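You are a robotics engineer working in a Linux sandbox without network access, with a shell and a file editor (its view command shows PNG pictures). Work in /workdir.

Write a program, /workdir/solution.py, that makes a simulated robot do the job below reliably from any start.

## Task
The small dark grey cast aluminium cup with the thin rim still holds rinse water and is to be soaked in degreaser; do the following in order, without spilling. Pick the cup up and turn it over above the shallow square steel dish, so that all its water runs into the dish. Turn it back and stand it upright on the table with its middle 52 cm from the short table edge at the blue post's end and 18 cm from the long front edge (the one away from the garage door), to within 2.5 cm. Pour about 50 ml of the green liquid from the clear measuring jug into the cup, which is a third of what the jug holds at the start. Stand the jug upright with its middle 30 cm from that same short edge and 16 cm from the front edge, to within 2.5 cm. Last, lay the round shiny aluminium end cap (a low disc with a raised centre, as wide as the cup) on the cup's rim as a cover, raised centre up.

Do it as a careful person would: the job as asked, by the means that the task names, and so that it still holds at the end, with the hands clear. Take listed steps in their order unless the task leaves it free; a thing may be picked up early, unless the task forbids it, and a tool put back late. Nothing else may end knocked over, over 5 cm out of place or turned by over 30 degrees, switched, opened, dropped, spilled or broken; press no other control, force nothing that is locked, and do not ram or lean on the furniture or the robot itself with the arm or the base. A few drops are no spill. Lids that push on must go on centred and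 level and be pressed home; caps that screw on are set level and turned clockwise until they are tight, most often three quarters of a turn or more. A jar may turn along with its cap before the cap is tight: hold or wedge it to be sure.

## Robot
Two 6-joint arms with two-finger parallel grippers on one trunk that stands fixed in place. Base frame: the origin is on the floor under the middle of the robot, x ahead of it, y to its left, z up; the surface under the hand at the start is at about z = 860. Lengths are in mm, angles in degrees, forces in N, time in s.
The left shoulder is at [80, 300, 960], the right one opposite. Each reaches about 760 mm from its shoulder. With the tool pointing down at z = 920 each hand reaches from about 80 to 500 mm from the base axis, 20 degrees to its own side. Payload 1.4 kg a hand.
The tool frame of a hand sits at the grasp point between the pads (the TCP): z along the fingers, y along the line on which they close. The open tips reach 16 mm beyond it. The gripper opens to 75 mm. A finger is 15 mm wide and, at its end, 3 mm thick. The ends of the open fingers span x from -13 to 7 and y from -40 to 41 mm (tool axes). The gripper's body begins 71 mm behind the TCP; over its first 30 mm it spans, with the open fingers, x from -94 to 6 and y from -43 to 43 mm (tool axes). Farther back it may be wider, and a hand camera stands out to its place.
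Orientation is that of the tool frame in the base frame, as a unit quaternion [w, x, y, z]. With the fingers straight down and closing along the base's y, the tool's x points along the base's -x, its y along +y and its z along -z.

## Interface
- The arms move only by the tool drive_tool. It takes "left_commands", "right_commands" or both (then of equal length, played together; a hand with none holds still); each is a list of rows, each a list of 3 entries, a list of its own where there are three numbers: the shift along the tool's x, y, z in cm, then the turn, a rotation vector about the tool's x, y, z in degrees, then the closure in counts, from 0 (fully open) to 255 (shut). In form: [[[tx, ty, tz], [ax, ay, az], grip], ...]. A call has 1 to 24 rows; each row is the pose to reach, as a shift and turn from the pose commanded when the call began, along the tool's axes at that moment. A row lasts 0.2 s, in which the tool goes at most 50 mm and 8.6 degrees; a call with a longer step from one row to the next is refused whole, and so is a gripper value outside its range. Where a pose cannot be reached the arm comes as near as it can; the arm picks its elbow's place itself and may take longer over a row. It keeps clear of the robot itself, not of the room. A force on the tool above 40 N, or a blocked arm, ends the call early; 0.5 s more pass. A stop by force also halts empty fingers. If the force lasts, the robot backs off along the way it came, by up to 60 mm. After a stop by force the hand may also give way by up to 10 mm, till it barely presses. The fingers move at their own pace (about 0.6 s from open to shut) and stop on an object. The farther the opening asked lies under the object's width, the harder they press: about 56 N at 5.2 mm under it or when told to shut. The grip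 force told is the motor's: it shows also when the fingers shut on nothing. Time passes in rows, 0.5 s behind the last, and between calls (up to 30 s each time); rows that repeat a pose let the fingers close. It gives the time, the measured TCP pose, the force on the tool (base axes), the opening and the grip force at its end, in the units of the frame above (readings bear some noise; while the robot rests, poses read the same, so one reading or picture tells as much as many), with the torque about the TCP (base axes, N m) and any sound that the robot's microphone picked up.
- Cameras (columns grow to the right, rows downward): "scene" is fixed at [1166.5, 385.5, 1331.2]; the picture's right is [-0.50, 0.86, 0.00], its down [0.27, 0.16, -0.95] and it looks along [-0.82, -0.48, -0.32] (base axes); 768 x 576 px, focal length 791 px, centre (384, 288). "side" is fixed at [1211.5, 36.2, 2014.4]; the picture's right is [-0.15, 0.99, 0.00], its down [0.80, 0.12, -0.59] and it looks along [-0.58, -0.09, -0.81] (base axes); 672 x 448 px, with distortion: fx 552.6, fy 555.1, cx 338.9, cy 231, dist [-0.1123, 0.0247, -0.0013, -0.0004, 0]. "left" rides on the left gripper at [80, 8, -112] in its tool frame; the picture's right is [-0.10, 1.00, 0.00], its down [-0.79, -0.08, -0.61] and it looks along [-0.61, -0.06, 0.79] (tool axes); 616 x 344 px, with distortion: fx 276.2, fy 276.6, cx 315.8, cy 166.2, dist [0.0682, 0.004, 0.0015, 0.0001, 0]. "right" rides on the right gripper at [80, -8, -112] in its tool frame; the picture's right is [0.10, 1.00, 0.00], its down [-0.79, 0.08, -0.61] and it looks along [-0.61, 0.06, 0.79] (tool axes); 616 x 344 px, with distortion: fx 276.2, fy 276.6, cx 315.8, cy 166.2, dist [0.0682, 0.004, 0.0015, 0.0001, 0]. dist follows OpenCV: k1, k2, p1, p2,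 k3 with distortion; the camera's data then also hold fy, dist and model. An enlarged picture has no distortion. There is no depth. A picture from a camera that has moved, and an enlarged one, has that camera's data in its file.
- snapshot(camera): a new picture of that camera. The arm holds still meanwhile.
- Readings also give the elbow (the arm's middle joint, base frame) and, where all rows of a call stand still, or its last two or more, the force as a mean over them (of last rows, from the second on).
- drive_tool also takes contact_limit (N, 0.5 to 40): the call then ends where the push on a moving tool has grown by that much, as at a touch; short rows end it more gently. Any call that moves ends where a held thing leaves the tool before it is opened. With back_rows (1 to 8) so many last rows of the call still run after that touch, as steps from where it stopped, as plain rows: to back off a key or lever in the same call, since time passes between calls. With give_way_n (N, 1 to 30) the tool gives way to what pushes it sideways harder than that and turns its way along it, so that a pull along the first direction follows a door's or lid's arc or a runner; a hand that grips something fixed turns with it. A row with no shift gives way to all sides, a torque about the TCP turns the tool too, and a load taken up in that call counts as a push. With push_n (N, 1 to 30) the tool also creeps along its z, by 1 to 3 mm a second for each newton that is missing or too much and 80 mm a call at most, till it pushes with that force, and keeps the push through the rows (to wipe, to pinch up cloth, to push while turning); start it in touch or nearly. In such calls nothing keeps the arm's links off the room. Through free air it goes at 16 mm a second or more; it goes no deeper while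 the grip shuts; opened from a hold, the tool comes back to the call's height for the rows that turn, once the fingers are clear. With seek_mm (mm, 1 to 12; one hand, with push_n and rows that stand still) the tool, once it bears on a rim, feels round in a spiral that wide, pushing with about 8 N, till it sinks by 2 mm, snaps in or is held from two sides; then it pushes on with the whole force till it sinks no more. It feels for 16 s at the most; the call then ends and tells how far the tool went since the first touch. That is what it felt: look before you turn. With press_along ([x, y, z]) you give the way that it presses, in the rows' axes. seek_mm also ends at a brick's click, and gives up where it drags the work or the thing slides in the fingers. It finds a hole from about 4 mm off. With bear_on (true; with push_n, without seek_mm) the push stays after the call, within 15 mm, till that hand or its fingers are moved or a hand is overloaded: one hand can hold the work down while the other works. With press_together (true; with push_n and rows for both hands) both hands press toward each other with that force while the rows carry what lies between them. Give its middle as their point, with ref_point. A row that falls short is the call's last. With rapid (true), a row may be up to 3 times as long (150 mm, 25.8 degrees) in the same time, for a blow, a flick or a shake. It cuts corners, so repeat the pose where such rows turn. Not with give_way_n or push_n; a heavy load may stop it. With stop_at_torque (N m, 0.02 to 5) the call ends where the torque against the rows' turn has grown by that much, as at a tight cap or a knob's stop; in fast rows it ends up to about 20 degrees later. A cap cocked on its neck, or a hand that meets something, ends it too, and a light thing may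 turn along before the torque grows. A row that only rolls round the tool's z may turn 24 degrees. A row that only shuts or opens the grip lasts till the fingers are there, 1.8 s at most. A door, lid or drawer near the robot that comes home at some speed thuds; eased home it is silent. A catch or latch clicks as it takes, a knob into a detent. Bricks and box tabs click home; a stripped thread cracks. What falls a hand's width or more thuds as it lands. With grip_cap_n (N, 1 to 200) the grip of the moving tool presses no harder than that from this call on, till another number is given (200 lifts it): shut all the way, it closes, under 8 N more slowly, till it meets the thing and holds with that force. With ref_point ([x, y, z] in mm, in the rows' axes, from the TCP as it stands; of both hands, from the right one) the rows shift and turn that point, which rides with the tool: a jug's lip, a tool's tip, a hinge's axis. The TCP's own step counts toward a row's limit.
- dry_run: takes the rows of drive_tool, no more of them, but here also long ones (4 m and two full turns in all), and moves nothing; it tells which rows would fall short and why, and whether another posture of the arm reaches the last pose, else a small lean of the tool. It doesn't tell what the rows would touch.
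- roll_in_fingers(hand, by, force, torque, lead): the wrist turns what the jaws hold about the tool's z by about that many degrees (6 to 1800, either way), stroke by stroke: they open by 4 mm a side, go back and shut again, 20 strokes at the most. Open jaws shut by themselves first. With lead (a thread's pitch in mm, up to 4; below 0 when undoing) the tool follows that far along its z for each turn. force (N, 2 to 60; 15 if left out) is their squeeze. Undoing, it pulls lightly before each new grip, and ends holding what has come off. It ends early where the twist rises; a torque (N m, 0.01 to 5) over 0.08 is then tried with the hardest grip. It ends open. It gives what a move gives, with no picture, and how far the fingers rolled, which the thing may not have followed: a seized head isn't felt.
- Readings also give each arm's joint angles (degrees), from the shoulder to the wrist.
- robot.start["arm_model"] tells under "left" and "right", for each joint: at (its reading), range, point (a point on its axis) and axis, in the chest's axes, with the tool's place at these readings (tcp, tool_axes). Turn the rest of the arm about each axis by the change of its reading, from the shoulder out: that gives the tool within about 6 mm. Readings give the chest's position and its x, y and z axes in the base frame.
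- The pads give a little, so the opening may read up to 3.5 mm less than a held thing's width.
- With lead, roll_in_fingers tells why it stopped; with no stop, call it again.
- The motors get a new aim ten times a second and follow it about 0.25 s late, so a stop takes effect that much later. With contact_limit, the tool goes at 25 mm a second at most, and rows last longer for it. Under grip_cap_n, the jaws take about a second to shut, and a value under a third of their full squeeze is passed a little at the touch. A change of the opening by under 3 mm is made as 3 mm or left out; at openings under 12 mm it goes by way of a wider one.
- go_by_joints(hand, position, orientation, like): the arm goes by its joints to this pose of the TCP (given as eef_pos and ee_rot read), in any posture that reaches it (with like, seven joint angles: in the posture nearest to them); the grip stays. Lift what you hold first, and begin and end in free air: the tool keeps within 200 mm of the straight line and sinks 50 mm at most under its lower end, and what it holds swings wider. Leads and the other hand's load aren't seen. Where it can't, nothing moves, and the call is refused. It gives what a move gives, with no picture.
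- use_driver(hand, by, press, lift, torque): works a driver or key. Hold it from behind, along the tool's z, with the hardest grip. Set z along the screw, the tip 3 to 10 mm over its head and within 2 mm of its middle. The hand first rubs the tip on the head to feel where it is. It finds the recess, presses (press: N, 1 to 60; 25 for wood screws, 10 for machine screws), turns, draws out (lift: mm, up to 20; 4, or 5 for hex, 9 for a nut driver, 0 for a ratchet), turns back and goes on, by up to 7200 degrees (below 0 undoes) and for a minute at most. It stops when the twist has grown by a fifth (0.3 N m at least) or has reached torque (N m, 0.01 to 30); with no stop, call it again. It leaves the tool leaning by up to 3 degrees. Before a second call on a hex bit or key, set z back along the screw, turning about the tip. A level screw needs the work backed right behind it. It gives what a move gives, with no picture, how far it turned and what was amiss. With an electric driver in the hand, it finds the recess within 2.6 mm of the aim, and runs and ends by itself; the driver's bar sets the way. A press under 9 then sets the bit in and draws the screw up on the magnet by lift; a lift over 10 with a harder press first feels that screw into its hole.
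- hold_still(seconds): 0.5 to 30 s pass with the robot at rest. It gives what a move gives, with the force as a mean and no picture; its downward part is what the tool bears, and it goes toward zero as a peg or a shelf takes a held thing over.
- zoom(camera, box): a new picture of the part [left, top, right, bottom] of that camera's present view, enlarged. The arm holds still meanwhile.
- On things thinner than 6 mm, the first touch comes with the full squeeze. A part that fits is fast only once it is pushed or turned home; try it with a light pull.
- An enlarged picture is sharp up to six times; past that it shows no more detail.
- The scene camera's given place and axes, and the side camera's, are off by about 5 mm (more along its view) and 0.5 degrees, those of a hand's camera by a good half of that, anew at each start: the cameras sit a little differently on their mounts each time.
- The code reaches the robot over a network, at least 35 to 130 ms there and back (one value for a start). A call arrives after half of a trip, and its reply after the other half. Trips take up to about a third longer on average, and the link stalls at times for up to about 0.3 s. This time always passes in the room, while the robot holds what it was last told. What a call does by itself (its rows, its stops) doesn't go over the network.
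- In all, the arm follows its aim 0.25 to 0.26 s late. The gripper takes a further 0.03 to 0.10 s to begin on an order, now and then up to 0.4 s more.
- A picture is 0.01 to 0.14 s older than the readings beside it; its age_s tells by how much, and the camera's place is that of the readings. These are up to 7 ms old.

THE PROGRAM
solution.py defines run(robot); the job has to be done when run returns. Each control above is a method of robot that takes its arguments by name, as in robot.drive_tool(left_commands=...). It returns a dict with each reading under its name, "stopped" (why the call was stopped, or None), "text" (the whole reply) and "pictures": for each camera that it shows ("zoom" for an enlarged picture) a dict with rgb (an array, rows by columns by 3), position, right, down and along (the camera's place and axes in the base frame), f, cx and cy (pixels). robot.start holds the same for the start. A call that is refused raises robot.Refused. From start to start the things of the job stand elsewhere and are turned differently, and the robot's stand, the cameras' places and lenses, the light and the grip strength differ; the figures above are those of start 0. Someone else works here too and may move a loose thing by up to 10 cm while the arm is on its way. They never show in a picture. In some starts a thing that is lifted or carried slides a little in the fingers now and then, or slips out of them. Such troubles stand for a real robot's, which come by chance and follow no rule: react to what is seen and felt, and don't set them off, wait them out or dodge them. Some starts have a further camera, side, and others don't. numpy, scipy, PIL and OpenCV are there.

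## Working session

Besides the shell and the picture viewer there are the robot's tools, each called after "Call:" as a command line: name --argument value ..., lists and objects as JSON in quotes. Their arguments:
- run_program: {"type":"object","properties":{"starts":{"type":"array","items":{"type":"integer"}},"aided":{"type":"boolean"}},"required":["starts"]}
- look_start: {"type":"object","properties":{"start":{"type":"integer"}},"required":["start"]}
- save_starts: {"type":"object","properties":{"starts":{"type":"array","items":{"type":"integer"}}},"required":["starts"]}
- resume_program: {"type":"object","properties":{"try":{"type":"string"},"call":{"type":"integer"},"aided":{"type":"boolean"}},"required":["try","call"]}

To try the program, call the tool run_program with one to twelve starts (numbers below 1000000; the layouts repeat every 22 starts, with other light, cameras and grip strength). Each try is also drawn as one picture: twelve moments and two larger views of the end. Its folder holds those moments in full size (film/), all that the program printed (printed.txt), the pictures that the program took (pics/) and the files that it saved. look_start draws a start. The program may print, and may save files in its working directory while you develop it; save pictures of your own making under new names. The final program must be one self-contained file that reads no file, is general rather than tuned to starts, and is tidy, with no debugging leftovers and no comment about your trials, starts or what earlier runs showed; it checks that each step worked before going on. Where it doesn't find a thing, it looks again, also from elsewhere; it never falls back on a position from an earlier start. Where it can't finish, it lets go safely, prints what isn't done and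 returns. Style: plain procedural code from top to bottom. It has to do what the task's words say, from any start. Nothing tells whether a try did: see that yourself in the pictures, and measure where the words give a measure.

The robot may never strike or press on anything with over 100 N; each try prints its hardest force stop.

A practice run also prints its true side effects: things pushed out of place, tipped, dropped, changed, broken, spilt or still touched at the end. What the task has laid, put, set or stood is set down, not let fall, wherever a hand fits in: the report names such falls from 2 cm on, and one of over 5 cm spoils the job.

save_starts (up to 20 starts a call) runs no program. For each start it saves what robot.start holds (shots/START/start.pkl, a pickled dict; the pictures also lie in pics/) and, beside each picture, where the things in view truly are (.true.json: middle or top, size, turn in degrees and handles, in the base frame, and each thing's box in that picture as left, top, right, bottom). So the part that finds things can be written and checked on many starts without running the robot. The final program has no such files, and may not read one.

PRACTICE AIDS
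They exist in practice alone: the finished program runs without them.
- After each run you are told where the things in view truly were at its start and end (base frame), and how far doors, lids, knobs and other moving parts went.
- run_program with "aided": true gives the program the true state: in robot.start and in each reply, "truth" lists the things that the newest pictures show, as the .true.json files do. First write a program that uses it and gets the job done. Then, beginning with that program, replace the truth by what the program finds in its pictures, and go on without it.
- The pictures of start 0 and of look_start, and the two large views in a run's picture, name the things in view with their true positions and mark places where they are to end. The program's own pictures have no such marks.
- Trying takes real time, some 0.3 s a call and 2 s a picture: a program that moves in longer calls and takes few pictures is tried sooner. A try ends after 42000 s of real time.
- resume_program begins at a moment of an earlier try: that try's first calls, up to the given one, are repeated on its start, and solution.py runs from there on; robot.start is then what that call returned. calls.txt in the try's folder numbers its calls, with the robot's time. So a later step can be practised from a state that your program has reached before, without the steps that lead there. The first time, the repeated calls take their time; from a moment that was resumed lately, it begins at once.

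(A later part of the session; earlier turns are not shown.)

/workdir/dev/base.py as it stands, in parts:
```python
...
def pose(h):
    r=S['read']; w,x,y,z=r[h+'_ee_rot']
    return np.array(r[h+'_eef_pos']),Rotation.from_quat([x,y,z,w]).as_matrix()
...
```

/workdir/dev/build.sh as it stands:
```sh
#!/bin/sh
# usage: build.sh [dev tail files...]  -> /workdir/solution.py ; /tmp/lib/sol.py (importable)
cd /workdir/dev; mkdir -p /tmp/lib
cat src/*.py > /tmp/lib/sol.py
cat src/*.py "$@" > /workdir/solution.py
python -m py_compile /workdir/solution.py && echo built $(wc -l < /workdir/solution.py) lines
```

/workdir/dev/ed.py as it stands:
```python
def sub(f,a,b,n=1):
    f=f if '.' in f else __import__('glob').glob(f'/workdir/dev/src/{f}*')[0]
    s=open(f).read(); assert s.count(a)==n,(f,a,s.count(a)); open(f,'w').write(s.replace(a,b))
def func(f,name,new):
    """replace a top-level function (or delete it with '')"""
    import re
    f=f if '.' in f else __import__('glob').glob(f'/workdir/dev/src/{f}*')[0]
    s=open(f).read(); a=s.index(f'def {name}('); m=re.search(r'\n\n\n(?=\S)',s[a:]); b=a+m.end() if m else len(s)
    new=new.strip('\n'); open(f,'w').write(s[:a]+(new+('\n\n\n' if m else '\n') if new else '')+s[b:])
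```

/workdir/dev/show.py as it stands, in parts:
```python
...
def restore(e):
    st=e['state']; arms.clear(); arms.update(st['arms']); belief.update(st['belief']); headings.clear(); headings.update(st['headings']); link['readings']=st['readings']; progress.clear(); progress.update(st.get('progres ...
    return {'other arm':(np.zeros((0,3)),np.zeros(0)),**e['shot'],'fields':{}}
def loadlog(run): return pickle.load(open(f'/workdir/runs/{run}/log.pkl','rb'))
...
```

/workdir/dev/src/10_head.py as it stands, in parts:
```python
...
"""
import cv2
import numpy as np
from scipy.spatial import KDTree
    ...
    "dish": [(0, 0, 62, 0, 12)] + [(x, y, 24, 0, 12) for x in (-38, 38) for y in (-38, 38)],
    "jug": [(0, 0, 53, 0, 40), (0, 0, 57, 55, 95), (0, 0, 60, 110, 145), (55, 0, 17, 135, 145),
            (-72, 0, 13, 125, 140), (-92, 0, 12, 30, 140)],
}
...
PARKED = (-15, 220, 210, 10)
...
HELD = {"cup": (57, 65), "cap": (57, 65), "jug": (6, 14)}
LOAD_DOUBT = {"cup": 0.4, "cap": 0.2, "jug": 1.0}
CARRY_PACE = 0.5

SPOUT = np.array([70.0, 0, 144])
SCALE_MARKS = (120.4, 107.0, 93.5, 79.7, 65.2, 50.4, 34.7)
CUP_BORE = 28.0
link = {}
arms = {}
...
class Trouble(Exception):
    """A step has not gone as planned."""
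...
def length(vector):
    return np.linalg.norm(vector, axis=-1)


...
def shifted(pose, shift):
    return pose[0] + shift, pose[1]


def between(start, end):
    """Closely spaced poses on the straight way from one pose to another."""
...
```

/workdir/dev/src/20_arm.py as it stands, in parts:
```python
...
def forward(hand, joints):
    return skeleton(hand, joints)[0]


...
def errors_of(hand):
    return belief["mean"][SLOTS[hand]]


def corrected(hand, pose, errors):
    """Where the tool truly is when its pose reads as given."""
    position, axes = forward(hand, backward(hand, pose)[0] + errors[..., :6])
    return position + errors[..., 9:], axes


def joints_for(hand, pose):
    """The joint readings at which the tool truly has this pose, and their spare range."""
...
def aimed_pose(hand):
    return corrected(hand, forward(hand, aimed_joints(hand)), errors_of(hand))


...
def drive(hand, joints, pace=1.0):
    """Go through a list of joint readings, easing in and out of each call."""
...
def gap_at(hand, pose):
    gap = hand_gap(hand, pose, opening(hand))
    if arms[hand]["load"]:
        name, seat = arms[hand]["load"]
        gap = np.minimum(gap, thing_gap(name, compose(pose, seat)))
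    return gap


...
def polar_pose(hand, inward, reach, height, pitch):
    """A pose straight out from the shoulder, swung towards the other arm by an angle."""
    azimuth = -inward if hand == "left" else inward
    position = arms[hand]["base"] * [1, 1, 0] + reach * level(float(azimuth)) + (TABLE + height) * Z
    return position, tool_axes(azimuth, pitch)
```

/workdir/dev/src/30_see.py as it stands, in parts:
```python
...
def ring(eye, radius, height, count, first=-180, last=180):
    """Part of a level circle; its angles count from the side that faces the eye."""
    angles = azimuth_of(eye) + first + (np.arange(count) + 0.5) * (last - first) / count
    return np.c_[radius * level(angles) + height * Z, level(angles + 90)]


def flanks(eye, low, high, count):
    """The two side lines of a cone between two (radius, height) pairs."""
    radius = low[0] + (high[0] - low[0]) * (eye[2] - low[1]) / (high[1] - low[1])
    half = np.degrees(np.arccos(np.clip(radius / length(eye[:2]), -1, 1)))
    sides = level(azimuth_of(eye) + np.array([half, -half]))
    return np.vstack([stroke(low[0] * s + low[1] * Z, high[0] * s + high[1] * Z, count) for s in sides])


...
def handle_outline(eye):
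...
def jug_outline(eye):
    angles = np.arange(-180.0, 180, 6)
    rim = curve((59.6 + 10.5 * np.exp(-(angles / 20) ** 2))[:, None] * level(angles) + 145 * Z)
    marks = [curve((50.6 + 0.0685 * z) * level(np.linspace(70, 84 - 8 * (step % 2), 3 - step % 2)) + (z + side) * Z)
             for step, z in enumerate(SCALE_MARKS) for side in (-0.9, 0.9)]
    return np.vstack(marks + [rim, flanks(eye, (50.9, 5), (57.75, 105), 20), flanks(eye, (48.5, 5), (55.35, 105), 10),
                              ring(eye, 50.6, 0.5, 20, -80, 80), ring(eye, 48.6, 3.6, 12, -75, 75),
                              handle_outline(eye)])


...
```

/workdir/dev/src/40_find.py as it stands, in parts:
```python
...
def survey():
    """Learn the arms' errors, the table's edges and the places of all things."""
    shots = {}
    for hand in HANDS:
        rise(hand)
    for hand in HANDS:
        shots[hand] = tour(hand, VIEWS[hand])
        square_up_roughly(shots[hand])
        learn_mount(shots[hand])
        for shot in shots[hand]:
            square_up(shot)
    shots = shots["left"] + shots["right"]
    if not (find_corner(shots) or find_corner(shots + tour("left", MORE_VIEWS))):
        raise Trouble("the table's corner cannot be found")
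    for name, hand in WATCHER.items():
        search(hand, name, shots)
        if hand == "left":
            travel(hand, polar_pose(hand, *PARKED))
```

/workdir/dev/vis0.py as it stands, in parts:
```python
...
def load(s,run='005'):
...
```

View /workdir/start0/pics/000_scene.png

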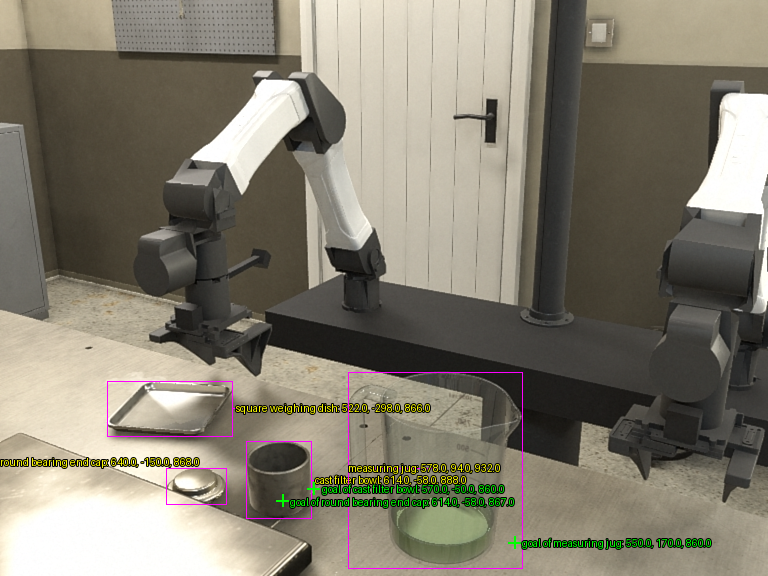

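```bash
cd /workdir/dev && cut -c1-260 ../runs/012_start3/dev.txt | sed -n 1,200p | tail -95; cat ../runs/012_start3/printed.txt | tail; python show.py 012_start3
```

```text
[10 13.6]  fit 0 finger at [380.1, 297.5, 1106.4] moved [1.5, -0.4, -2.2] [0.0, 0.0, 0.0] q 0.80 seen 1.00
[18 22.5]  fit 4 finger at [338.9, -131.5, 1110.9] moved [-2.7, -2.1, 1.5] [0.0, 0.0, 0.0] q 0.83 seen 1.00
[21 25.7]  fit 9 jug at [493.4, 303.5, 858.2] moved [4.4, -0.5, -1.8] [0.0, 0.0, 0.0] q 0.52 seen 0.89
[21 25.7]  fit 9 jug at [493.1, 303.4, 858.3] moved [-0.2, -0.1, 0.1] [0.0, 0.0, 0.4] q 0.53 seen 0.89
[25 34.5]  fit 11 dish at [462.7, -185.3, 852.9] moved [8.7, 0.7, -7.1] [0.0, 0.0, -2.5] q 0.76 seen 1.00
[28 40.3]  fit 13 cup at [558.9, 12.3, 869.4] moved [-3.6, -1.2, 9.4] [0.0, 0.0, 0.0] q 0.73 seen 1.00
[31 44.0]  fit 15 cap at [592.2, -102.8, 865.2] moved [-5.3, -0.8, 5.2] [0.0, 0.0, 0.0] q 0.70 seen 1.00
[31 44.0] corner [3.0, -6.0] jug [4.5 1.4] dish [0.6 0.9] cup [3.9 2.2] cap [ 4.9 -1.7]
[37 49.9]  fit 17 cup at [559.9, 13.3, 861.7] moved [-2.0, -1.9, 1.7] [0.0, 0.0, 0.0] q 0.71 seen 1.00
[44 56.1]  fit 19 cup at [559.7, 12.1, 859.8] moved [-0.7, -2.4, -0.2] [0.0, 0.0, 0.0] q 0.70 seen 1.00
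[48 59.1]  fit 21 cup at [560.1, 11.8, 859.3] moved [0.2, -1.6, -0.7] [0.0, 0.0, 0.0] q 0.73 seen 0.97
[51 60.8]  fit 23 cup at [559.6, 11.9, 860.5] moved [-0.0, -0.6, 0.6] [1.4, -0.1, -0.0] q 0.78 seen 0.54
[58 67.4]  fit 25 cup at [559.3, 11.1, 880.1] moved [0.5, -0.1, -0.2] [-1.8, -0.7, -0.0] q 0.76 seen 0.57
[58 67.4] picked right tcp [559.9, 13.0, 918.6] err [0.8, -0.1, 0.8] [0.1, -0.1, -0.1] slack [-0.0, -1.6, -0.2, -1.8, -0.1, 0.1] F [4.2, 3.5, 0.0] T [-0.11, 0.11, -0.04] open 61.60 58.40
[58 67.4]       cup est [559.3, 11.1, 880.1] tilt 0.53 truth {'centre': [558.0, 12.0, 907.0], 'yaw': -92.0, 'tilt': 0, 'foot_top_z': [879.0, 934.0]} est centre [559.1, 11.2, 907.6]
[58 67.4] plan [26.0, -15.0, 55.0] -79.11 130.00 [83.0, 83.0, 77.0, 77.0, 71.0, 65.0, 53.0, 47.0, 35.0, 35.0, 41.0, 59.0, 77.0, 89.0]
[66 84.6]  fit 27 dish at [458.9, -183.7, 856.7] moved [2.7, 3.5, -3.3] [-0.0, -0.0, 0.6] q 0.53 seen 0.60
[68 84.6]  fit 29 cup at [450.9, -155.0, 885.9] moved [0.3, 1.1, -1.2] [3.9, 0.0, -0.0] q 0.68 seen 0.55
[68 84.6] over dish right tcp [452.4, -156.8, 925.6] err [-0.7, -0.4, -0.8] [-0.2, 0.2, 0.0] slack [-0.1, 0.2, -0.6, 0.0, -1.5, 0.1] F [-2.4, -3.2, -1.7] T [0.07, 0.04, 0.02] open 61.60 58.20
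[68 84.6]       cup est [450.9, -155.0, 885.9] tilt 4.03 truth {'centre': [452.0, -158.0, 915.0], 'yaw': -174.0, 'tilt': 1, 'foot_top_z': [886.0, 943.0]} est centre [450.9, -157.0, 913.3]
[69 90.1] tilt 35 right tcp [452.1, -157.7, 932.9] err [0.8, -4.1, -6.2] [-2.2, 0.8, -0.6] slack [-0.1, 0.2, -0.6, -0.1, -1.5, 0.1] F [5.1, 2.7, -0.8] T [-0.05, 0.02, -0.02] open 61.60 57.30
[69 90.1]       cup est [446.1, -137.4, 899.2] tilt 33.04 truth {'centre': [449.0, -152.0, 924.0], 'yaw': -173.0, 'tilt': 30, 'foot_top_z': [883.0, 965.0]} est centre [449.2, -152.1, 922.3]
[74 97.2] tilt 60 right tcp [452.3, -163.1, 931.4] err [-0.1, -4.3, -0.6] [-1.4, -0.2, -0.3] slack [-0.2, -0.7, -0.1, -0.7, -0.4, -0.0] F [2.0, 1.2, -1.1] T [-0.05, 0.03, -0.02] open 61.60 57.80
[74 97.2]       cup est [444.5, -130.4, 910.1] tilt 58.55 truth {'centre': [449.0, -154.0, 927.0], 'yaw': -172.0, 'tilt': 55, 'foot_top_z': [883.0, 970.0]} est centre [448.8, -153.5, 924.4]
[78 102.5] tilt 80 right tcp [455.7, -168.7, 924.6] err [1.8, -1.8, 2.0] [-0.9, -1.1, -0.2] slack [-0.2, -0.5, -0.2, -0.8, 0.5, 0.1] F [-1.1, 1.1, 0.5] T [-0.1, 0.0, -0.02] open 61.60 57.50
[78 102.5]       cup est [447.0, -130.8, 916.3] tilt 78.91 truth {'centre': [452.0, -158.0, 925.0], 'yaw': -170.0, 'tilt': 76, 'foot_top_z': [886.0, 964.0]} est centre [451.9, -157.3, 921.6]
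[82 107.9] tilt 100 right tcp [456.6, -177.6, 933.6] err [0.6, -0.2, -0.3] [-0.8, -0.6, -0.0] slack [-0.2, -0.1, -0.3, -0.5, 1.1, 0.2] F [-3.4, 2.8, -0.3] T [-0.13, 0.02, -0.03] open 61.60 57.40
[82 107.9]       cup est [447.5, -139.3, 939.2] tilt 99.14 truth {'centre': [454.0, -166.0, 938.0], 'yaw': -168.0, 'tilt': 96, 'foot_top_z': [902.0, 974.0]} est centre [452.6, -165.9, 934.9]
[86 112.2] tilt 130.0 right tcp [460.7, -195.7, 984.1] err [1.4, -0.8, 1.8] [-0.4, -0.6, -0.2] slack [-0.3, 0.1, -0.4, -0.2, 1.5, 0.2] F [-0.5, 1.1, -0.6] T [-0.1, 0.0, -0.03] open 61.60 57.00
[86 112.2]       cup est [453.0, -165.4, 1008.9] tilt 129.46 truth {'centre': [459.0, -187.0, 995.0], 'yaw': -166.0, 'tilt': 126, 'foot_top_z': [952.0, 1038.0]} est centre [457.1, -186.2, 991.4]
[96 126.8]  fit 46 cup at [452.4, -157.8, 888.2] moved [0.4, -0.3, -0.0] [0.2, -0.8, -0.0] q 0.69 seen 0.55
[105 143.8]  fit 48 cup at [522.4, -8.3, 884.8] moved [-0.5, -0.9, 0.4] [-2.3, -1.5, 0.0] q 0.78 seen 0.57
[110 147.8]  fit 50 cup at [523.9, -7.1, 870.2] moved [0.5, -0.7, 1.2] [1.1, -2.7, 0.0] q 0.79 seen 0.56
[117 156.4]  fit 52 cup at [523.3, -5.7, 860.4] moved [0.3, -0.6, 0.4] [0.0, 0.0, 0.0] q 0.66 seen 1.00
[117 156.4] corner [3.0, -6.0] jug [4.5 0.8] dish [-0.7  1.5] cup [ 1.4 -0.6] cap [ 3.1 -1.2]
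[120 160.2]  fit 54 dish at [457.5, -190.3, 863.6] moved [0.2, -4.8, 3.6] [-0.0, -0.0, -0.3] q 0.78 seen 1.00
[123 163.1]  fit 56 cup at [520.3, -3.4, 863.5] moved [-3.1, 1.0, 3.5] [0.0, 0.0, 0.0] q 0.72 seen 1.00
[128 169.6]  fit 58 jug at [492.7, 300.4, 865.6] moved [-0.5, -1.9, 5.6] [0.0, 0.0, 0.8] q 0.50 seen 0.69
[135 175.9]  fit 60 jug at [491.3, 302.1, 862.0] moved [-1.8, 1.1, 2.0] [-0.0, 0.0, -2.0] q 0.49 seen 0.63
[141 184.4]  fit 62 jug at [493.6, 301.5, 861.2] moved [1.5, 0.2, 1.1] [-0.4, -1.0, -0.2] q 0.41 seen 0.16
[148 191.3]  fit 64 jug at [491.4, 298.6, 877.4] moved [0.6, -0.1, -0.3] [-0.6, 3.2, 1.2] q 0.46 seen 0.13
[148 191.3] picked left tcp [495.2, 205.2, 952.4] err [0.2, -0.7, 0.4] [-0.1, -0.0, -0.2] slack [0.0, -1.4, -1.0, -3.6, 1.3, 1.5] F [2.7, -0.8, -2.9] T [-0.3, 0.1, -0.08] open 9.60 58.00
[148 191.3]       jug est [491.4, 298.6, 877.4] tilt 3.37 truth {'centre': [493.0, 286.0, 948.0], 'yaw': -86.0, 'tilt': 2, 'foot_top_z': [871.0, 1024.0], 'handles': [[499.0, 206.0, 958.0]]} est centre [495.2, 285.8, 950.3]
[149 196.6] plan 26.78 27.04 [166.0, 160.0, 151.0, 148.0, 142.0, 136.0, 130.0, 121.0, 112.0, 103.0, 94.0, 82.0, 76.0, 73.0, 73.0, 73.0, 73.0, 70.0]
[154 216.1]  right tcp [482.9, -133.9, 1096.6] err [-0.4, -4.0, 2.9] [-0.3, -0.1, -0.6] slack [0.0, 0.0, 0.0, 0.0, 0.0, 0.0] F [-6.7, -2.3, -4.7] T [-0.06, 0.03, -0.04] open 75.00 0.20
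[155 216.1] eye [-16.5, -235.2, 316.3]
[157 216.1]  fit 67 cup at [524.8, -4.8, 864.1] moved [2.1, -1.8, 4.1] [0.0, 0.0, 0.0] q 0.66 seen 1.00
[160 217.6]  fit 69 jug at [422.3, -46.9, 877.0] moved [-0.9, 6.6, -6.1] [-1.2, 0.2, 3.0] q 0.55 seen 0.63
[160 217.6] tilt 0 left tcp [337.5, -96.0, 955.2] err [0.5, 0.1, 1.0] [-0.1, -0.1, -0.0] slack [-0.0, -0.6, -0.8, -4.2, 0.4, 1.8] F [0.2, 0.0, -0.6] T [-0.1, 0.27, 0.04] open 9.60 58.20
[160 217.6]       jug est [422.3, -46.9, 877.0] tilt 1.30 truth {'centre': [407.0, -58.0, 949.0], 'yaw': -150.0, 'tilt': 1, 'foot_top_z': [874.0, 1023.0], 'handles': [[337.0, -98.0, 956.0]]} est centre [409.4, -52.7, 949.7]
[167 226.8]  fit 71 jug at [387.5, -70.0, 903.1] moved [1.1, 3.1, -1.7] [0.4, -0.0, 2.0] q 0.45 seen 0.68
[167 226.8] tilt 35 left tcp [354.3, -91.2, 1024.7] err [0.5, -0.6, 1.6] [-0.2, 0.0, -0.1] slack [0.1, -0.6, -1.4, -3.2, -0.6, 0.7] F [-0.6, -0.4, -2.3] T [-0.09, 0.18, 0.0] open 9.60 58.10
[167 226.8]       jug est [387.5, -70.0, 903.1] tilt 34.87 truth {'centre': [411.0, -64.0, 974.0], 'yaw': -152.0, 'tilt': 35, 'foot_top_z': [865.0, 1083.0], 'handles': [[356.0, -93.0, 1026.0]]} est centre [413.1, -56.2, 971.2]
[170 232.1]  fit 73 jug at [380.2, -74.7, 917.2] moved [0.8, 0.6, 1.3] [0.4, -0.1, -0.6] q 0.44 seen 0.66
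[170 232.1] tilt 52 left tcp [377.2, -78.6, 1043.6] err [-0.5, 0.2, 0.1] [0.2, -0.8, 0.1] slack [0.1, -0.6, -1.4, -3.2, -0.6, 0.7] F [-3.9, 3.0, -4.0] T [0.0, 0.09, 0.05] open 9.60 57.30
[170 232.1]       jug est [380.2, -74.7, 917.2] tilt 51.00 truth {'centre': [420.0, -62.0, 978.0], 'yaw': -155.0, 'tilt': 51, 'foot_top_z': [864.0, 1091.0], 'handles': [[379.0, -81.0, 1045.0]]} est centre [422.3, -54.1, 974.5]
[176 238.2]  fit 75 jug at [377.4, -73.1, 921.5] moved [0.8, 4.9, -1.8] [2.2, 1.5, 2.2] q 0.46 seen 0.69
[176 238.2] tilt 59 left tcp [389.0, -73.3, 1049.1] err [0.8, -0.3, 0.3] [-0.1, -0.1, 0.1] slack [0.2, -0.4, -1.4, -3.0, -0.7, -0.4] F [-2.3, 0.3, -1.6] T [-0.01, 0.13, 0.01] open 9.60 58.20
[176 238.2]       jug est [377.4, -73.1, 921.5] tilt 59.26 truth {'centre': [424.0, -60.0, 978.0], 'yaw': -155.0, 'tilt': 59, 'foot_top_z': [865.0, 1090.0], 'handles': [[392.0, -75.0, 1050.0]]} est centre [426.2, -48.4, 971.5]
[183 245.1]  fit 77 jug at [375.2, -76.1, 920.3] moved [-0.1, 1.2, -0.6] [0.5, 0.4, 0.3] q 0.43 seen 0.68
[187 248.2] tilt 60 left tcp [383.8, -72.5, 1049.7] err [-1.4, -0.1, -3.0] [0.8, 0.2, 0.3] slack [0.0, -1.0, -1.0, -2.2, -0.5, 0.0] F [0.7, -0.1, -3.1] T [0.03, 0.09, 0.05] open 9.60 58.20
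[187 248.2]       jug est [373.5, -75.8, 921.6] tilt 59.85 truth {'centre': [420.0, -64.0, 978.0], 'yaw': -162.0, 'tilt': 60, 'foot_top_z': [863.0, 1093.0], 'handles': [[387.0, -74.0, 1051.0]]} est centre [422.9, -51.3, 970.9]
[190 253.3] tilt 62 left tcp [385.9, -69.9, 1058.0] err [-3.1, 0.7, 1.3] [-0.1, -0.5, -0.5] slack [0.1, -0.9, -1.1, -3.0, -0.8, -0.4] F [-4.5, 1.5, -3.6] T [-0.02, 0.02, 0.05] open 9.60 57.60
[190 253.3]       jug est [373.0, -77.0, 930.2] tilt 61.64 truth {'centre': [421.0, -64.0, 985.0], 'yaw': -165.0, 'tilt': 62, 'foot_top_z': [870.0, 1101.0], 'handles': [[389.0, -72.0, 1059.0]]} est centre [423.7, -51.7, 977.8]
[193 258.3] tilt 64 left tcp [391.9, -68.6, 1060.8] err [-0.9, -0.0, 0.4] [0.2, 0.1, -0.1] slack [0.1, -0.6, -1.3, -2.9, -0.5, -0.6] F [-4.4, 1.3, -2.9] T [-0.02, 0.09, 0.04] open 9.60 58.30
[193 258.3]       jug est [373.9, -77.2, 933.7] tilt 64.00 truth {'centre': [424.0, -64.0, 987.0], 'yaw': -165.0, 'tilt': 64, 'foot_top_z': [873.0, 1101.0], 'handles': [[395.0, -71.0, 1062.0]]} est centre [426.3, -51.1, 979.0]
[196 262.3] tilt 65 left tcp [393.8, -67.7, 1063.3] err [-1.0, -0.1, 1.0] [-0.1, -0.1, -0.1] slack [0.2, -0.5, -1.3, -3.2, -0.5, -0.7] F [-5.1, 2.0, -1.9] T [0.04, 0.1, 0.03] open 9.60 58.10
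[196 262.3]       jug est [374.4, -77.9, 936.6] tilt 64.92 truth {'centre': [425.0, -64.0, 989.0], 'yaw': -166.0, 'tilt': 65, 'foot_top_z': [875.0, 1103.0], 'handles': [[397.0, -69.0, 1065.0]]} est centre [427.3, -51.2, 980.9]
[199 266.3] tilt 66 left tcp [395.8, -66.2, 1064.6] err [-1.0, 0.3, -0.0] [0.1, 0.2, -0.1] slack [0.2, -0.5, -1.3, -3.1, -0.5, -0.7] F [-1.7, -0.5, -2.7] T [-0.01, 0.03, -0.02] open 9.60 58.20
[199 266.3]       jug est [373.6, -76.9, 938.4] tilt 66.12 truth {'centre': [425.0, -63.0, 990.0], 'yaw': -166.0, 'tilt': 66, 'foot_top_z': [877.0, 1103.0], 'handles': [[399.0, -68.0, 1066.0]]} est centre [427.5, -50.0, 981.5]
[202 270.3] tilt 67 left tcp [398.3, -65.4, 1066.4] err [-0.6, 0.1, -0.7] [-0.1, 0.1, -0.2] slack [0.2, -0.4, -1.4, -3.3, -0.4, -0.7] F [-4.0, 1.3, -1.2] T [0.01, 0.07, 0.03] open 9.60 57.80
[202 270.3]       jug est [374.4, -77.6, 940.5] tilt 67.11 truth {'centre': [427.0, -63.0, 991.0], 'yaw': -167.0, 'tilt': 67, 'foot_top_z': [878.0, 1104.0], 'handles': [[401.0, -67.0, 1067.0]]} est centre [428.9, -50.2, 982.6]
[205 274.3] tilt 68 left tcp [401.0, -63.7, 1069.1] err [-0.0, 0.8, -0.2] [0.1, -0.0, 0.1] slack [0.2, -0.4, -1.5, -3.0, -0.3, -0.6] F [-5.6, 2.4, -4.0] T [-0.01, 0.05, 0.07] open 9.60 58.40
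[205 274.3]       jug est [375.4, -76.5, 943.7] tilt 67.94 truth {'centre': [428.0, -61.0, 993.0], 'yaw': -166.0, 'tilt': 68, 'foot_top_z': [881.0, 1106.0], 'handles': [[404.0, -66.0, 1070.0]]} est centre [430.3, -48.7, 984.9]
[209 278.4] tilt 69 left tcp [402.8, -63.4, 1071.7] err [-0.3, -0.1, 0.1] [-0.2, -0.2, -0.3] slack [0.2, -0.3, -1.5, -3.1, -0.4, -0.7] F [-3.1, 1.7, -3.1] T [0.0, 0.07, 0.08] open 9.60 58.00
[209 278.4]       jug est [375.5, -77.6, 946.8] tilt 68.91 truth {'centre': [429.0, -62.0, 996.0], 'yaw': -168.0, 'tilt': 69, 'foot_top_z': [884.0, 1108.0], 'handles': [[406.0, -65.0, 1073.0]]} est centre [431.2, -49.7, 986.9]
[212 282.5] tilt 70 left tcp [405.1, -62.0, 1074.7] err [-0.2, 0.3, 0.8] [-0.3, -0.2, -0.0] slack [0.2, -0.4, -1.5, -2.9, -0.2, -0.6] F [-3.9, 1.2, -2.5] T [0.03, 0.1, 0.04] open 9.60 57.70
[212 282.5]       jug est [376.0, -77.5, 950.3] tilt 69.95 truth {'centre': [431.0, -62.0, 998.0], 'yaw': -169.0, 'tilt': 70, 'foot_top_z': [887.0, 1110.0], 'handles': [[408.0, -64.0, 1076.0]]} est centre [432.1, -49.0, 989.3]
[215 286.5] tilt 71 left tcp [407.0, -61.9, 1077.4] err [-0.6, -0.8, 1.4] [-0.2, -0.6, 0.2] slack [0.2, -0.4, -1.6, -2.6, -0.2, -0.5] F [-5.0, 2.8, -2.2] T [0.01, 0.03, 0.04] open 9.60 57.90
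[215 286.5]       jug est [376.8, -78.4, 953.5] tilt 70.56 truth {'centre': [432.0, -62.0, 1001.0], 'yaw': -170.0, 'tilt': 70, 'foot_top_z': [890.0, 1112.0], 'handles': [[410.0, -64.0, 1079.0]]} est centre [433.1, -49.3, 991.7]
[219 290.8] tilt 72 left tcp [409.9, -59.6, 1079.7] err [0.1, 0.5, 1.5] [-0.1, -0.5, -0.2] slack [0.2, -0.3, -1.7, -2.4, -0.4, -0.6] F [-5.0, 2.0, -3.1] T [0.01, 0.0, 0.04] open 9.60 57.70
[219 290.8]       jug est [377.5, -76.5, 956.4] tilt 71.59 truth {'centre': [433.0, -60.0, 1003.0], 'yaw': -170.0, 'tilt': 71, 'foot_top_z': [892.0, 1113.0], 'handles': [[413.0, -62.0, 1081.0]]} est centre [434.7, -47.6, 993.5]
[230 310.8]  fit 94 jug at [421.8, -57.1, 875.6] moved [-2.3, -4.0, -4.8] [2.3, -0.4, 0.5] q 0.46 seen 0.70
[230 310.8] back left tcp [329.9, -100.7, 953.7] err [0.7, 0.0, -1.9] [-0.1, -0.2, 0.2] slack [-0.1, -1.5, -0.8, -3.6, 0.4, 1.7] F [1.1, -1.4, -5.2] T [-0.19, 0.21, 0.02] open 9.60 58.40
[230 310.8]       jug est [421.8, -57.1, 875.6] tilt 2.28 truth {'centre': [404.0, -73.0, 947.0], 'yaw': -159.0, 'tilt': 1, 'foot_top_z': [874.0, 1021.0], 'handles': [[329.0, -102.0, 954.0]]} est centre [407.8, -66.7, 947.6]
[231 310.8] TROUBLE the right arm has no clear way
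the right arm has no clear way
0:survey/tour/shoot 1:survey/tour/shoot 2:survey/tour/shoot 3:survey/tour/shoot 4:survey/tour/shoot 5:survey/tour/shoot 6:survey/tour/shoot 7:survey/tour/shoot 8:sight/look/shoot 9:sight/enlarge/shoot 10:sight/look/shoot 11:sight/enlarge/shoot 12:sight/look/shoot 13:sight/enlarge/shoot 14:sight/look/shoot 15:sight/enlarge/shoot 16:sight/look/shoot 17:sight/enlarge/shoot 18:sight/look/shoot 19:sight/enlarge/shoot 20:sight/look/shoot 21:sight/enlarge/shoot 22:check_seat/look/shoot 23:check_seat/enlarge/shoot 24:check_seat/look/shoot 25:check_seat/enlarge/shoot 26:sight/look/shoot 27:sight/enlarge/shoot 28:check_seat/look/shoot 29:check_seat/enlarge/shoot 30:emptyscene 31:<module>/run/shoot 32:run/enlarge/shoot 33:emptyscene 34:<module>/run/shoot 35:run/enlarge/shoot 36:emptyscene 37:<module>/run/shoot 38:run/enlarge/shoot 39:emptyscene 40:<module>/run/shoot 41:run/enlarge/shoot 42:emptyscene 43:<module>/run/shoot 44:run/enlarge/shoot 45:check_seat/look/shoot 46:check_seat/enlarge/shoot 47:check_seat/look/shoot 48:check_seat/enlarge/shoot 49:check_seat/look/shoot 50:check_seat/enlarge/shoot 51:sight/look/shoot 52:sight/enlarge/shoot 53:sight/look/shoot 54:sight/enlarge/shoot 55:sight/look/shoot 56:sight/enlarge/shoot 57:sight/look/shoot 58:sight/enlarge/shoot 59:sight/look/shoot 60:sight/enlarge/shoot 61:check_seat/look/shoot 62:check_seat/enlarge/shoot 63:check_seat/look/shoot 64:check_seat/enlarge/shoot 65:run/look/shoot 66:sight/look/shoot 67:sight/enlarge/shoot 68:check_seat/look/shoot 69:check_seat/enlarge/shoot 70:check_seat/look/shoot 71:check_seat/enlarge/shoot 72:check_seat/look/shoot 73:check_seat/enlarge/shoot 74:check_seat/look/shoot 75:check_seat/enlarge/shoot 76:check_seat/look/shoot 77:check_seat/enlarge/shoot 78:run/look/shoot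 79:run/enlarge/shoot 80:run/enlarge/shoot 81:run/enlarge/shoot 82:run/enlarge/shoot 83:run/enlarge/shoot 84:run/enlarge/shoot 85:run/enlarge/shoot 86:pourscene 87:run/enlarge/shoot 88:run/enlarge/shoot 89:run/enlarge/shoot 90:pourscene 91:run/enlarge/shoot 92:run/enlarge/shoot 93:check_seat/look/shoot 94:check_seat/enlarge/shoot 95:run/enlarge/shoot
```

```bash
cd /workdir/dev && python show.py 012_start3 4 420 67 79 84 85 87 88 89 91 92 95 86 90
```

```text
(no output)
```

View /tmp/a.png

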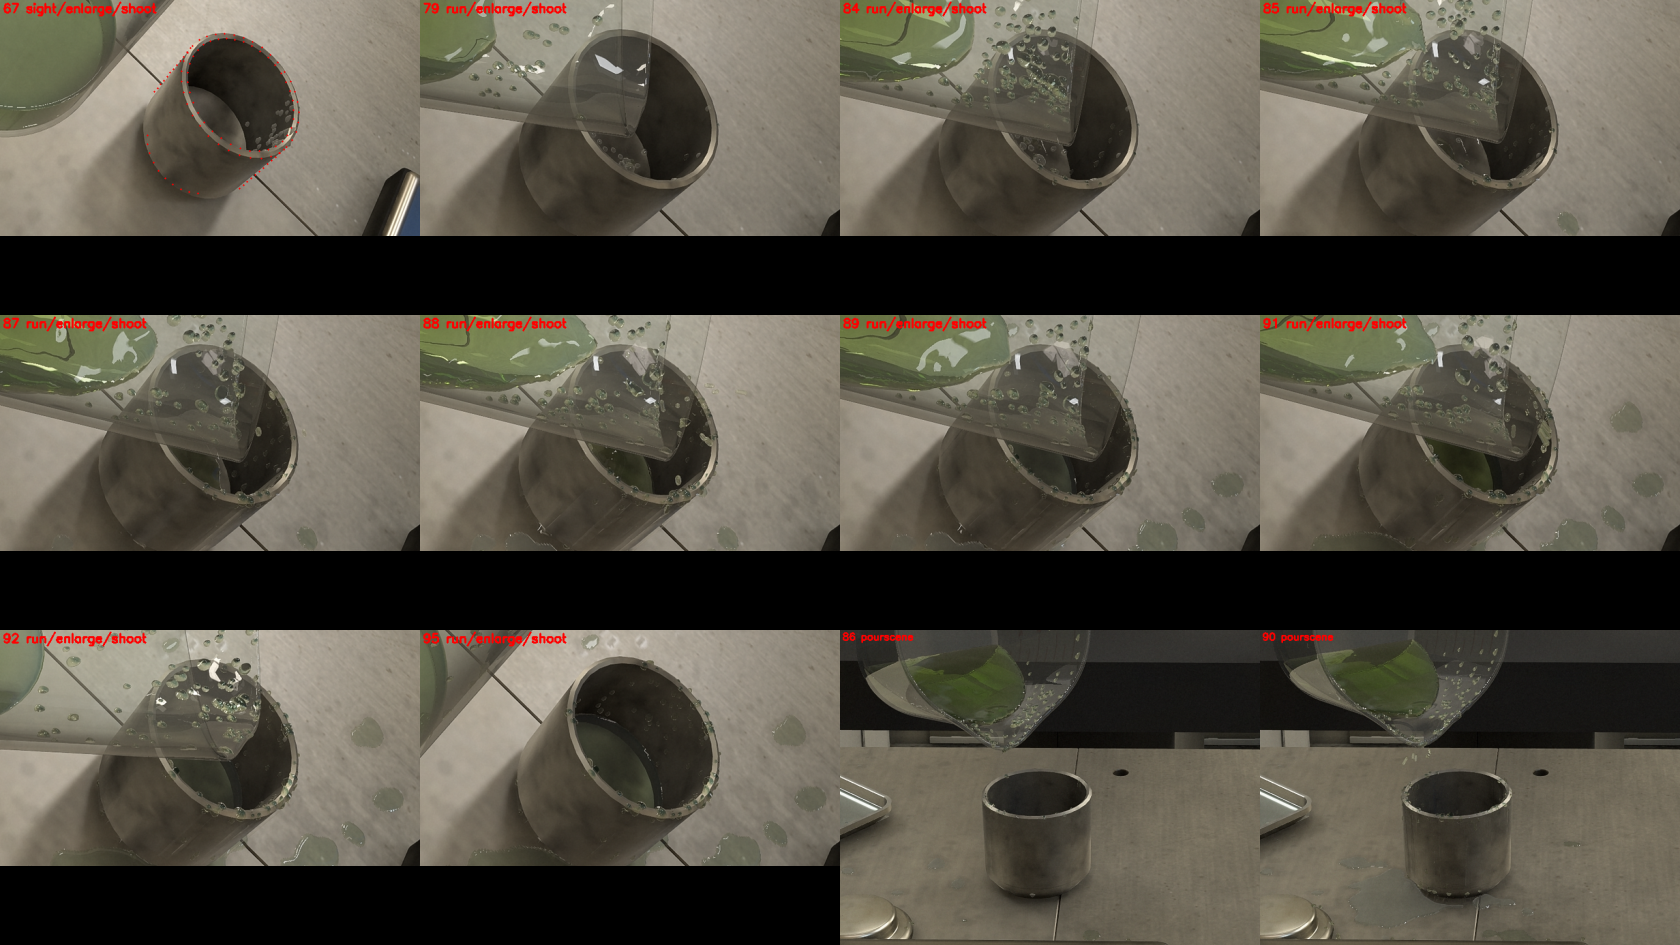

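```bash
cd /workdir/dev && for r in 009_start2 010_start2 011_start13 011_start3; do echo $r; python - <<EOF
import pickle
L=pickle.load(open('/workdir/runs/$r/log.pkl','rb'))['log']
print([(i,e['shot'].get('hand'),e['tag'][-25:]) for i,e in enumerate(L) if e['shot'].get('hand')=='left' and e['state']['arms']['left']['load']][:14])
EOF
done
```

```text
009_start2
[(33, 'left', 'check_seat/look/shoot'), (34, 'left', 'check_seat/look/shoot'), (35, 'left', 'check_seat/look/shoot'), (36, 'left', 'run/look/shoot'), (38, 'left', 'run/look/shoot'), (40, 'left', 'run/look/shoot'), (42, 'left', 'run/look/shoot'), (44, 'left', 'run/look/shoot'), (46, 'left', 'run/look/shoot'), (48, 'left', 'run/look/shoot'), (50, 'left', 'check_seat/look/shoot'), (51, 'left', 'check_seat/look/shoot')]
010_start2
[(6, 'left', 'run/look/shoot'), (7, 'left', 'run/look/shoot'), (8, 'left', 'run/look/shoot')]
011_start13
[]
011_start3
[]
```

```bash
cd /workdir/dev && python show.py 009_start2 3 616 33 35 36 40 46 010_start2:7
```

```text
(no output)
```

View /tmp/a.png

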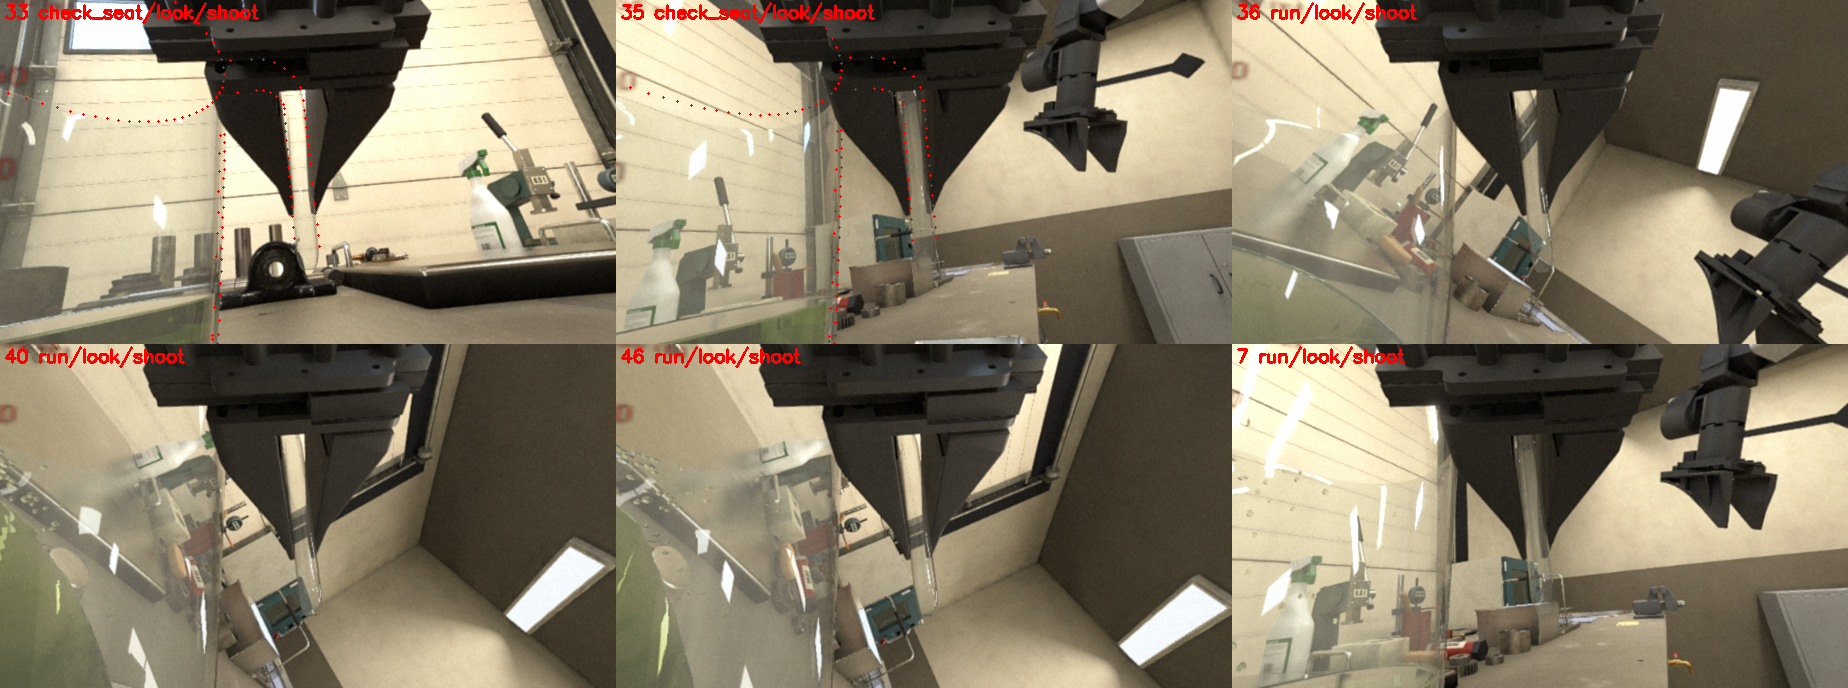

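```bash
cd /workdir/dev && cp -r src /tmp/src_012 && python - <<'EOF'
from ed import *
sub('10','''(0, 0, 60, 110, 145), (55, 0, 17, 135, 145),
            (-72''','''(0, 0, 60, 110, 145), (62, 0, 8, 143, 145),
            (56, 0, 8, 130, 134), (-72''')
sub('10','''LOAD_DOUBT =''','''CARRIER = {"cup": "right", "cap": "right", "jug": "left"}
SEAT_DOUBT = {"cup": (1.2, 1.2, 1.2, 0.6, 2, 0), "cap": (1.2, 1.2, 1.2, 0.6, 2, 0), "jug": (2, 2, 2, 3, 3, 3)}
LOAD_DOUBT =''')
sub('10','''SPOUT = np.array([70.0, 0, 144])''','''SPOUT = np.array([70.0, 0, 144])
JUG_SHRINK = np.array([0.987] * 3 + [1] * 3)''')
sub('30','''    return np.vstack(marks + [rim, flanks(eye, (50.9, 5), (57.75, 105), 20), flanks(eye, (48.5, 5), (55.35, 105), 10),
                              ring(eye, 50.6, 0.5, 20, -80, 80), ring(eye, 48.6, 3.6, 12, -75, 75),
                              handle_outline(eye)])''','''    walls = [flanks(eye, (50.9, 5), (57.75, 105), 20), flanks(eye, (48.5, 5), (55.35, 105), 10),
             ring(eye, 50.6, 0.5, 20, -80, 80), ring(eye, 48.6, 3.6, 12, -75, 75)]
    return JUG_SHRINK * np.vstack(marks + walls + [rim, handle_outline(eye)])''')
func('20','travel','''
def joint_line(first, last):
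    return np.linspace(first, last, 2 + int(np.abs(last - first).max() / 1.5))


def ways_between(hand, start, goal):
    """Lists of joint readings that lead to a pose: ever higher ways, then detours near the robot."""
    (first, spare), last = joints_for(hand, start), joints_for(hand, goal)[0]
    for lift in (0, 25, 50, 80, 120, 160, 200):
        top = min(start[0][2], goal[0][2]) + lift
        corners = [shifted(pose, Z * max(0, top - pose[0][2])) for pose in (start, goal)]
        legs = [joints_for(hand, between(a, b)) for a, b in zip([start] + corners, corners + [goal])]
        if not arms[hand]["load"]:
            legs[1] = joint_line(legs[0][0][-1], legs[2][0][0]), legs[2][1][:1]
        if np.concatenate([leg[1] for leg in legs]).min() >= min(0, spare - 1):
            yield np.vstack([leg[0] for leg in legs])
    if not arms[hand]["load"]:
        views = itertools.product(range(-20, 41, 15), (200, 280, 360), (200, 270, 340), (10, 30, 50))
        stops = [joints_for(hand, polar_pose(hand, *view)) for view in views]
        stops = [stop for stop, spare in stops if spare > 3]
        for stop in sorted(stops, key=lambda stop: length(stop - first) + length(stop - last)):
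            yield np.vstack([joint_line(first, stop), joint_line(stop, last)])


def travel(hand, goal, pace=1.0):
    """Go to a pose on the first way that keeps clear of everything known."""
    start, best = aimed_pose(hand), (-14, None)
    for joints in ways_between(hand, start, goal):
        poses = corrected(hand, forward(hand, joints), errors_of(hand))
        gap = gap_at(hand, poses)
        needed = np.minimum(gap[0] + 0.3 * length(poses[0] - start[0]),
                            gap[-1] + 0.3 * length(poses[0] - goal[0]))
        surplus = (gap - np.minimum(needed, 22)).min()
        if surplus > best[0]:
            best = surplus, joints
        if surplus > -2:
            break
    if best[1] is None:
        raise Trouble(f"the {hand} arm has no clear way")
    drive(hand, best[1], pace)


def park(hand):
    travel(hand, polar_pose(hand, *PARKED))
''')
sub('10','import cv2\n','import itertools\n\nimport cv2\n')
sub('40','travel(hand, polar_pose(hand, *PARKED))','park(hand)')
EOF
./build.sh && cat > t_trav.py <<'EOF'
from show import *
import t_plan
for run,h in (('012_start0','left'),('012_start3','right')):
    L=loadlog(run)['log']; k=restore(L[-1]); link['readings']=dict(link['readings'])
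    s=aimed_pose(h); g=polar_pose(h,*PARKED); print(run,s[0],g[0], 'gap',gap_at(h,s),gap_at(h,g))
    t0=time.time()
    for n,j in enumerate(ways_between(h,s,g)):
        poses=corrected(h,forward(h,j),errors_of(h)); gap=gap_at(h,poses)
        print(n,len(j),gap.min().round(),end=' | ')
        if n>30: break
    print(time.time()-t0)
EOF
python t_trav.py
```

```text
built 1195 lines
012_start0 [ 433.2   153.86 1070.42] [ 272.4   356.84 1070.  ] gap 194.00862831982636 192.99346653919883
0 28 193.0 | 1 36 193.0 | 2 32 193.0 | 3 33 193.0 | 4 37 193.0 | 5 34 193.0 | 6 42 193.0 | 7 37 193.0 | 8 35 184.0 | 9 38 184.0 | 10 46 193.0 | 11 42 193.0 | 12 38 193.0 | 13 43 193.0 | 14 44 184.0 | 15 47 184.0 | 16 46 193.0 | 17 51 193.0 | 18 41 193.0 | 19 52 193.0 | 20 50 193.0 | 21 51 193.0 | 22 45 184.0 | 23 51 193.0 | 24 45 184.0 | 25 52 193.0 | 26 56 193.0 | 27 51 193.0 | 28 46 184.0 | 29 48 193.0 | 30 48 193.0 | 31 54 184.0 | 0.11359548568725586
012_start3 [ 483.46 -129.66 1093.96] [ 272.4  -356.94 1070.  ] gap 31.67460281336224 192.99346653919883
0 76 32.0 | 1 76 32.0 | 2 78 32.0 | 3 85 32.0 | 4 77 32.0 | 5 80 32.0 | 6 89 32.0 | 7 86 32.0 | 8 85 32.0 | 9 80 32.0 | 10 86 32.0 | 11 89 32.0 | 12 89 32.0 | 13 85 32.0 | 14 85 32.0 | 15 82 32.0 | 16 85 32.0 | 17 86 32.0 | 18 82 32.0 | 19 85 32.0 | 20 95 32.0 | 21 85 32.0 | 22 85 32.0 | 23 95 32.0 | 24 85 32.0 | 25 95 32.0 | 26 95 32.0 | 27 95 11.0 | 28 94 32.0 | 29 94 32.0 | 30 94 32.0 | 31 95 32.0 | 0.20301508903503418
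```

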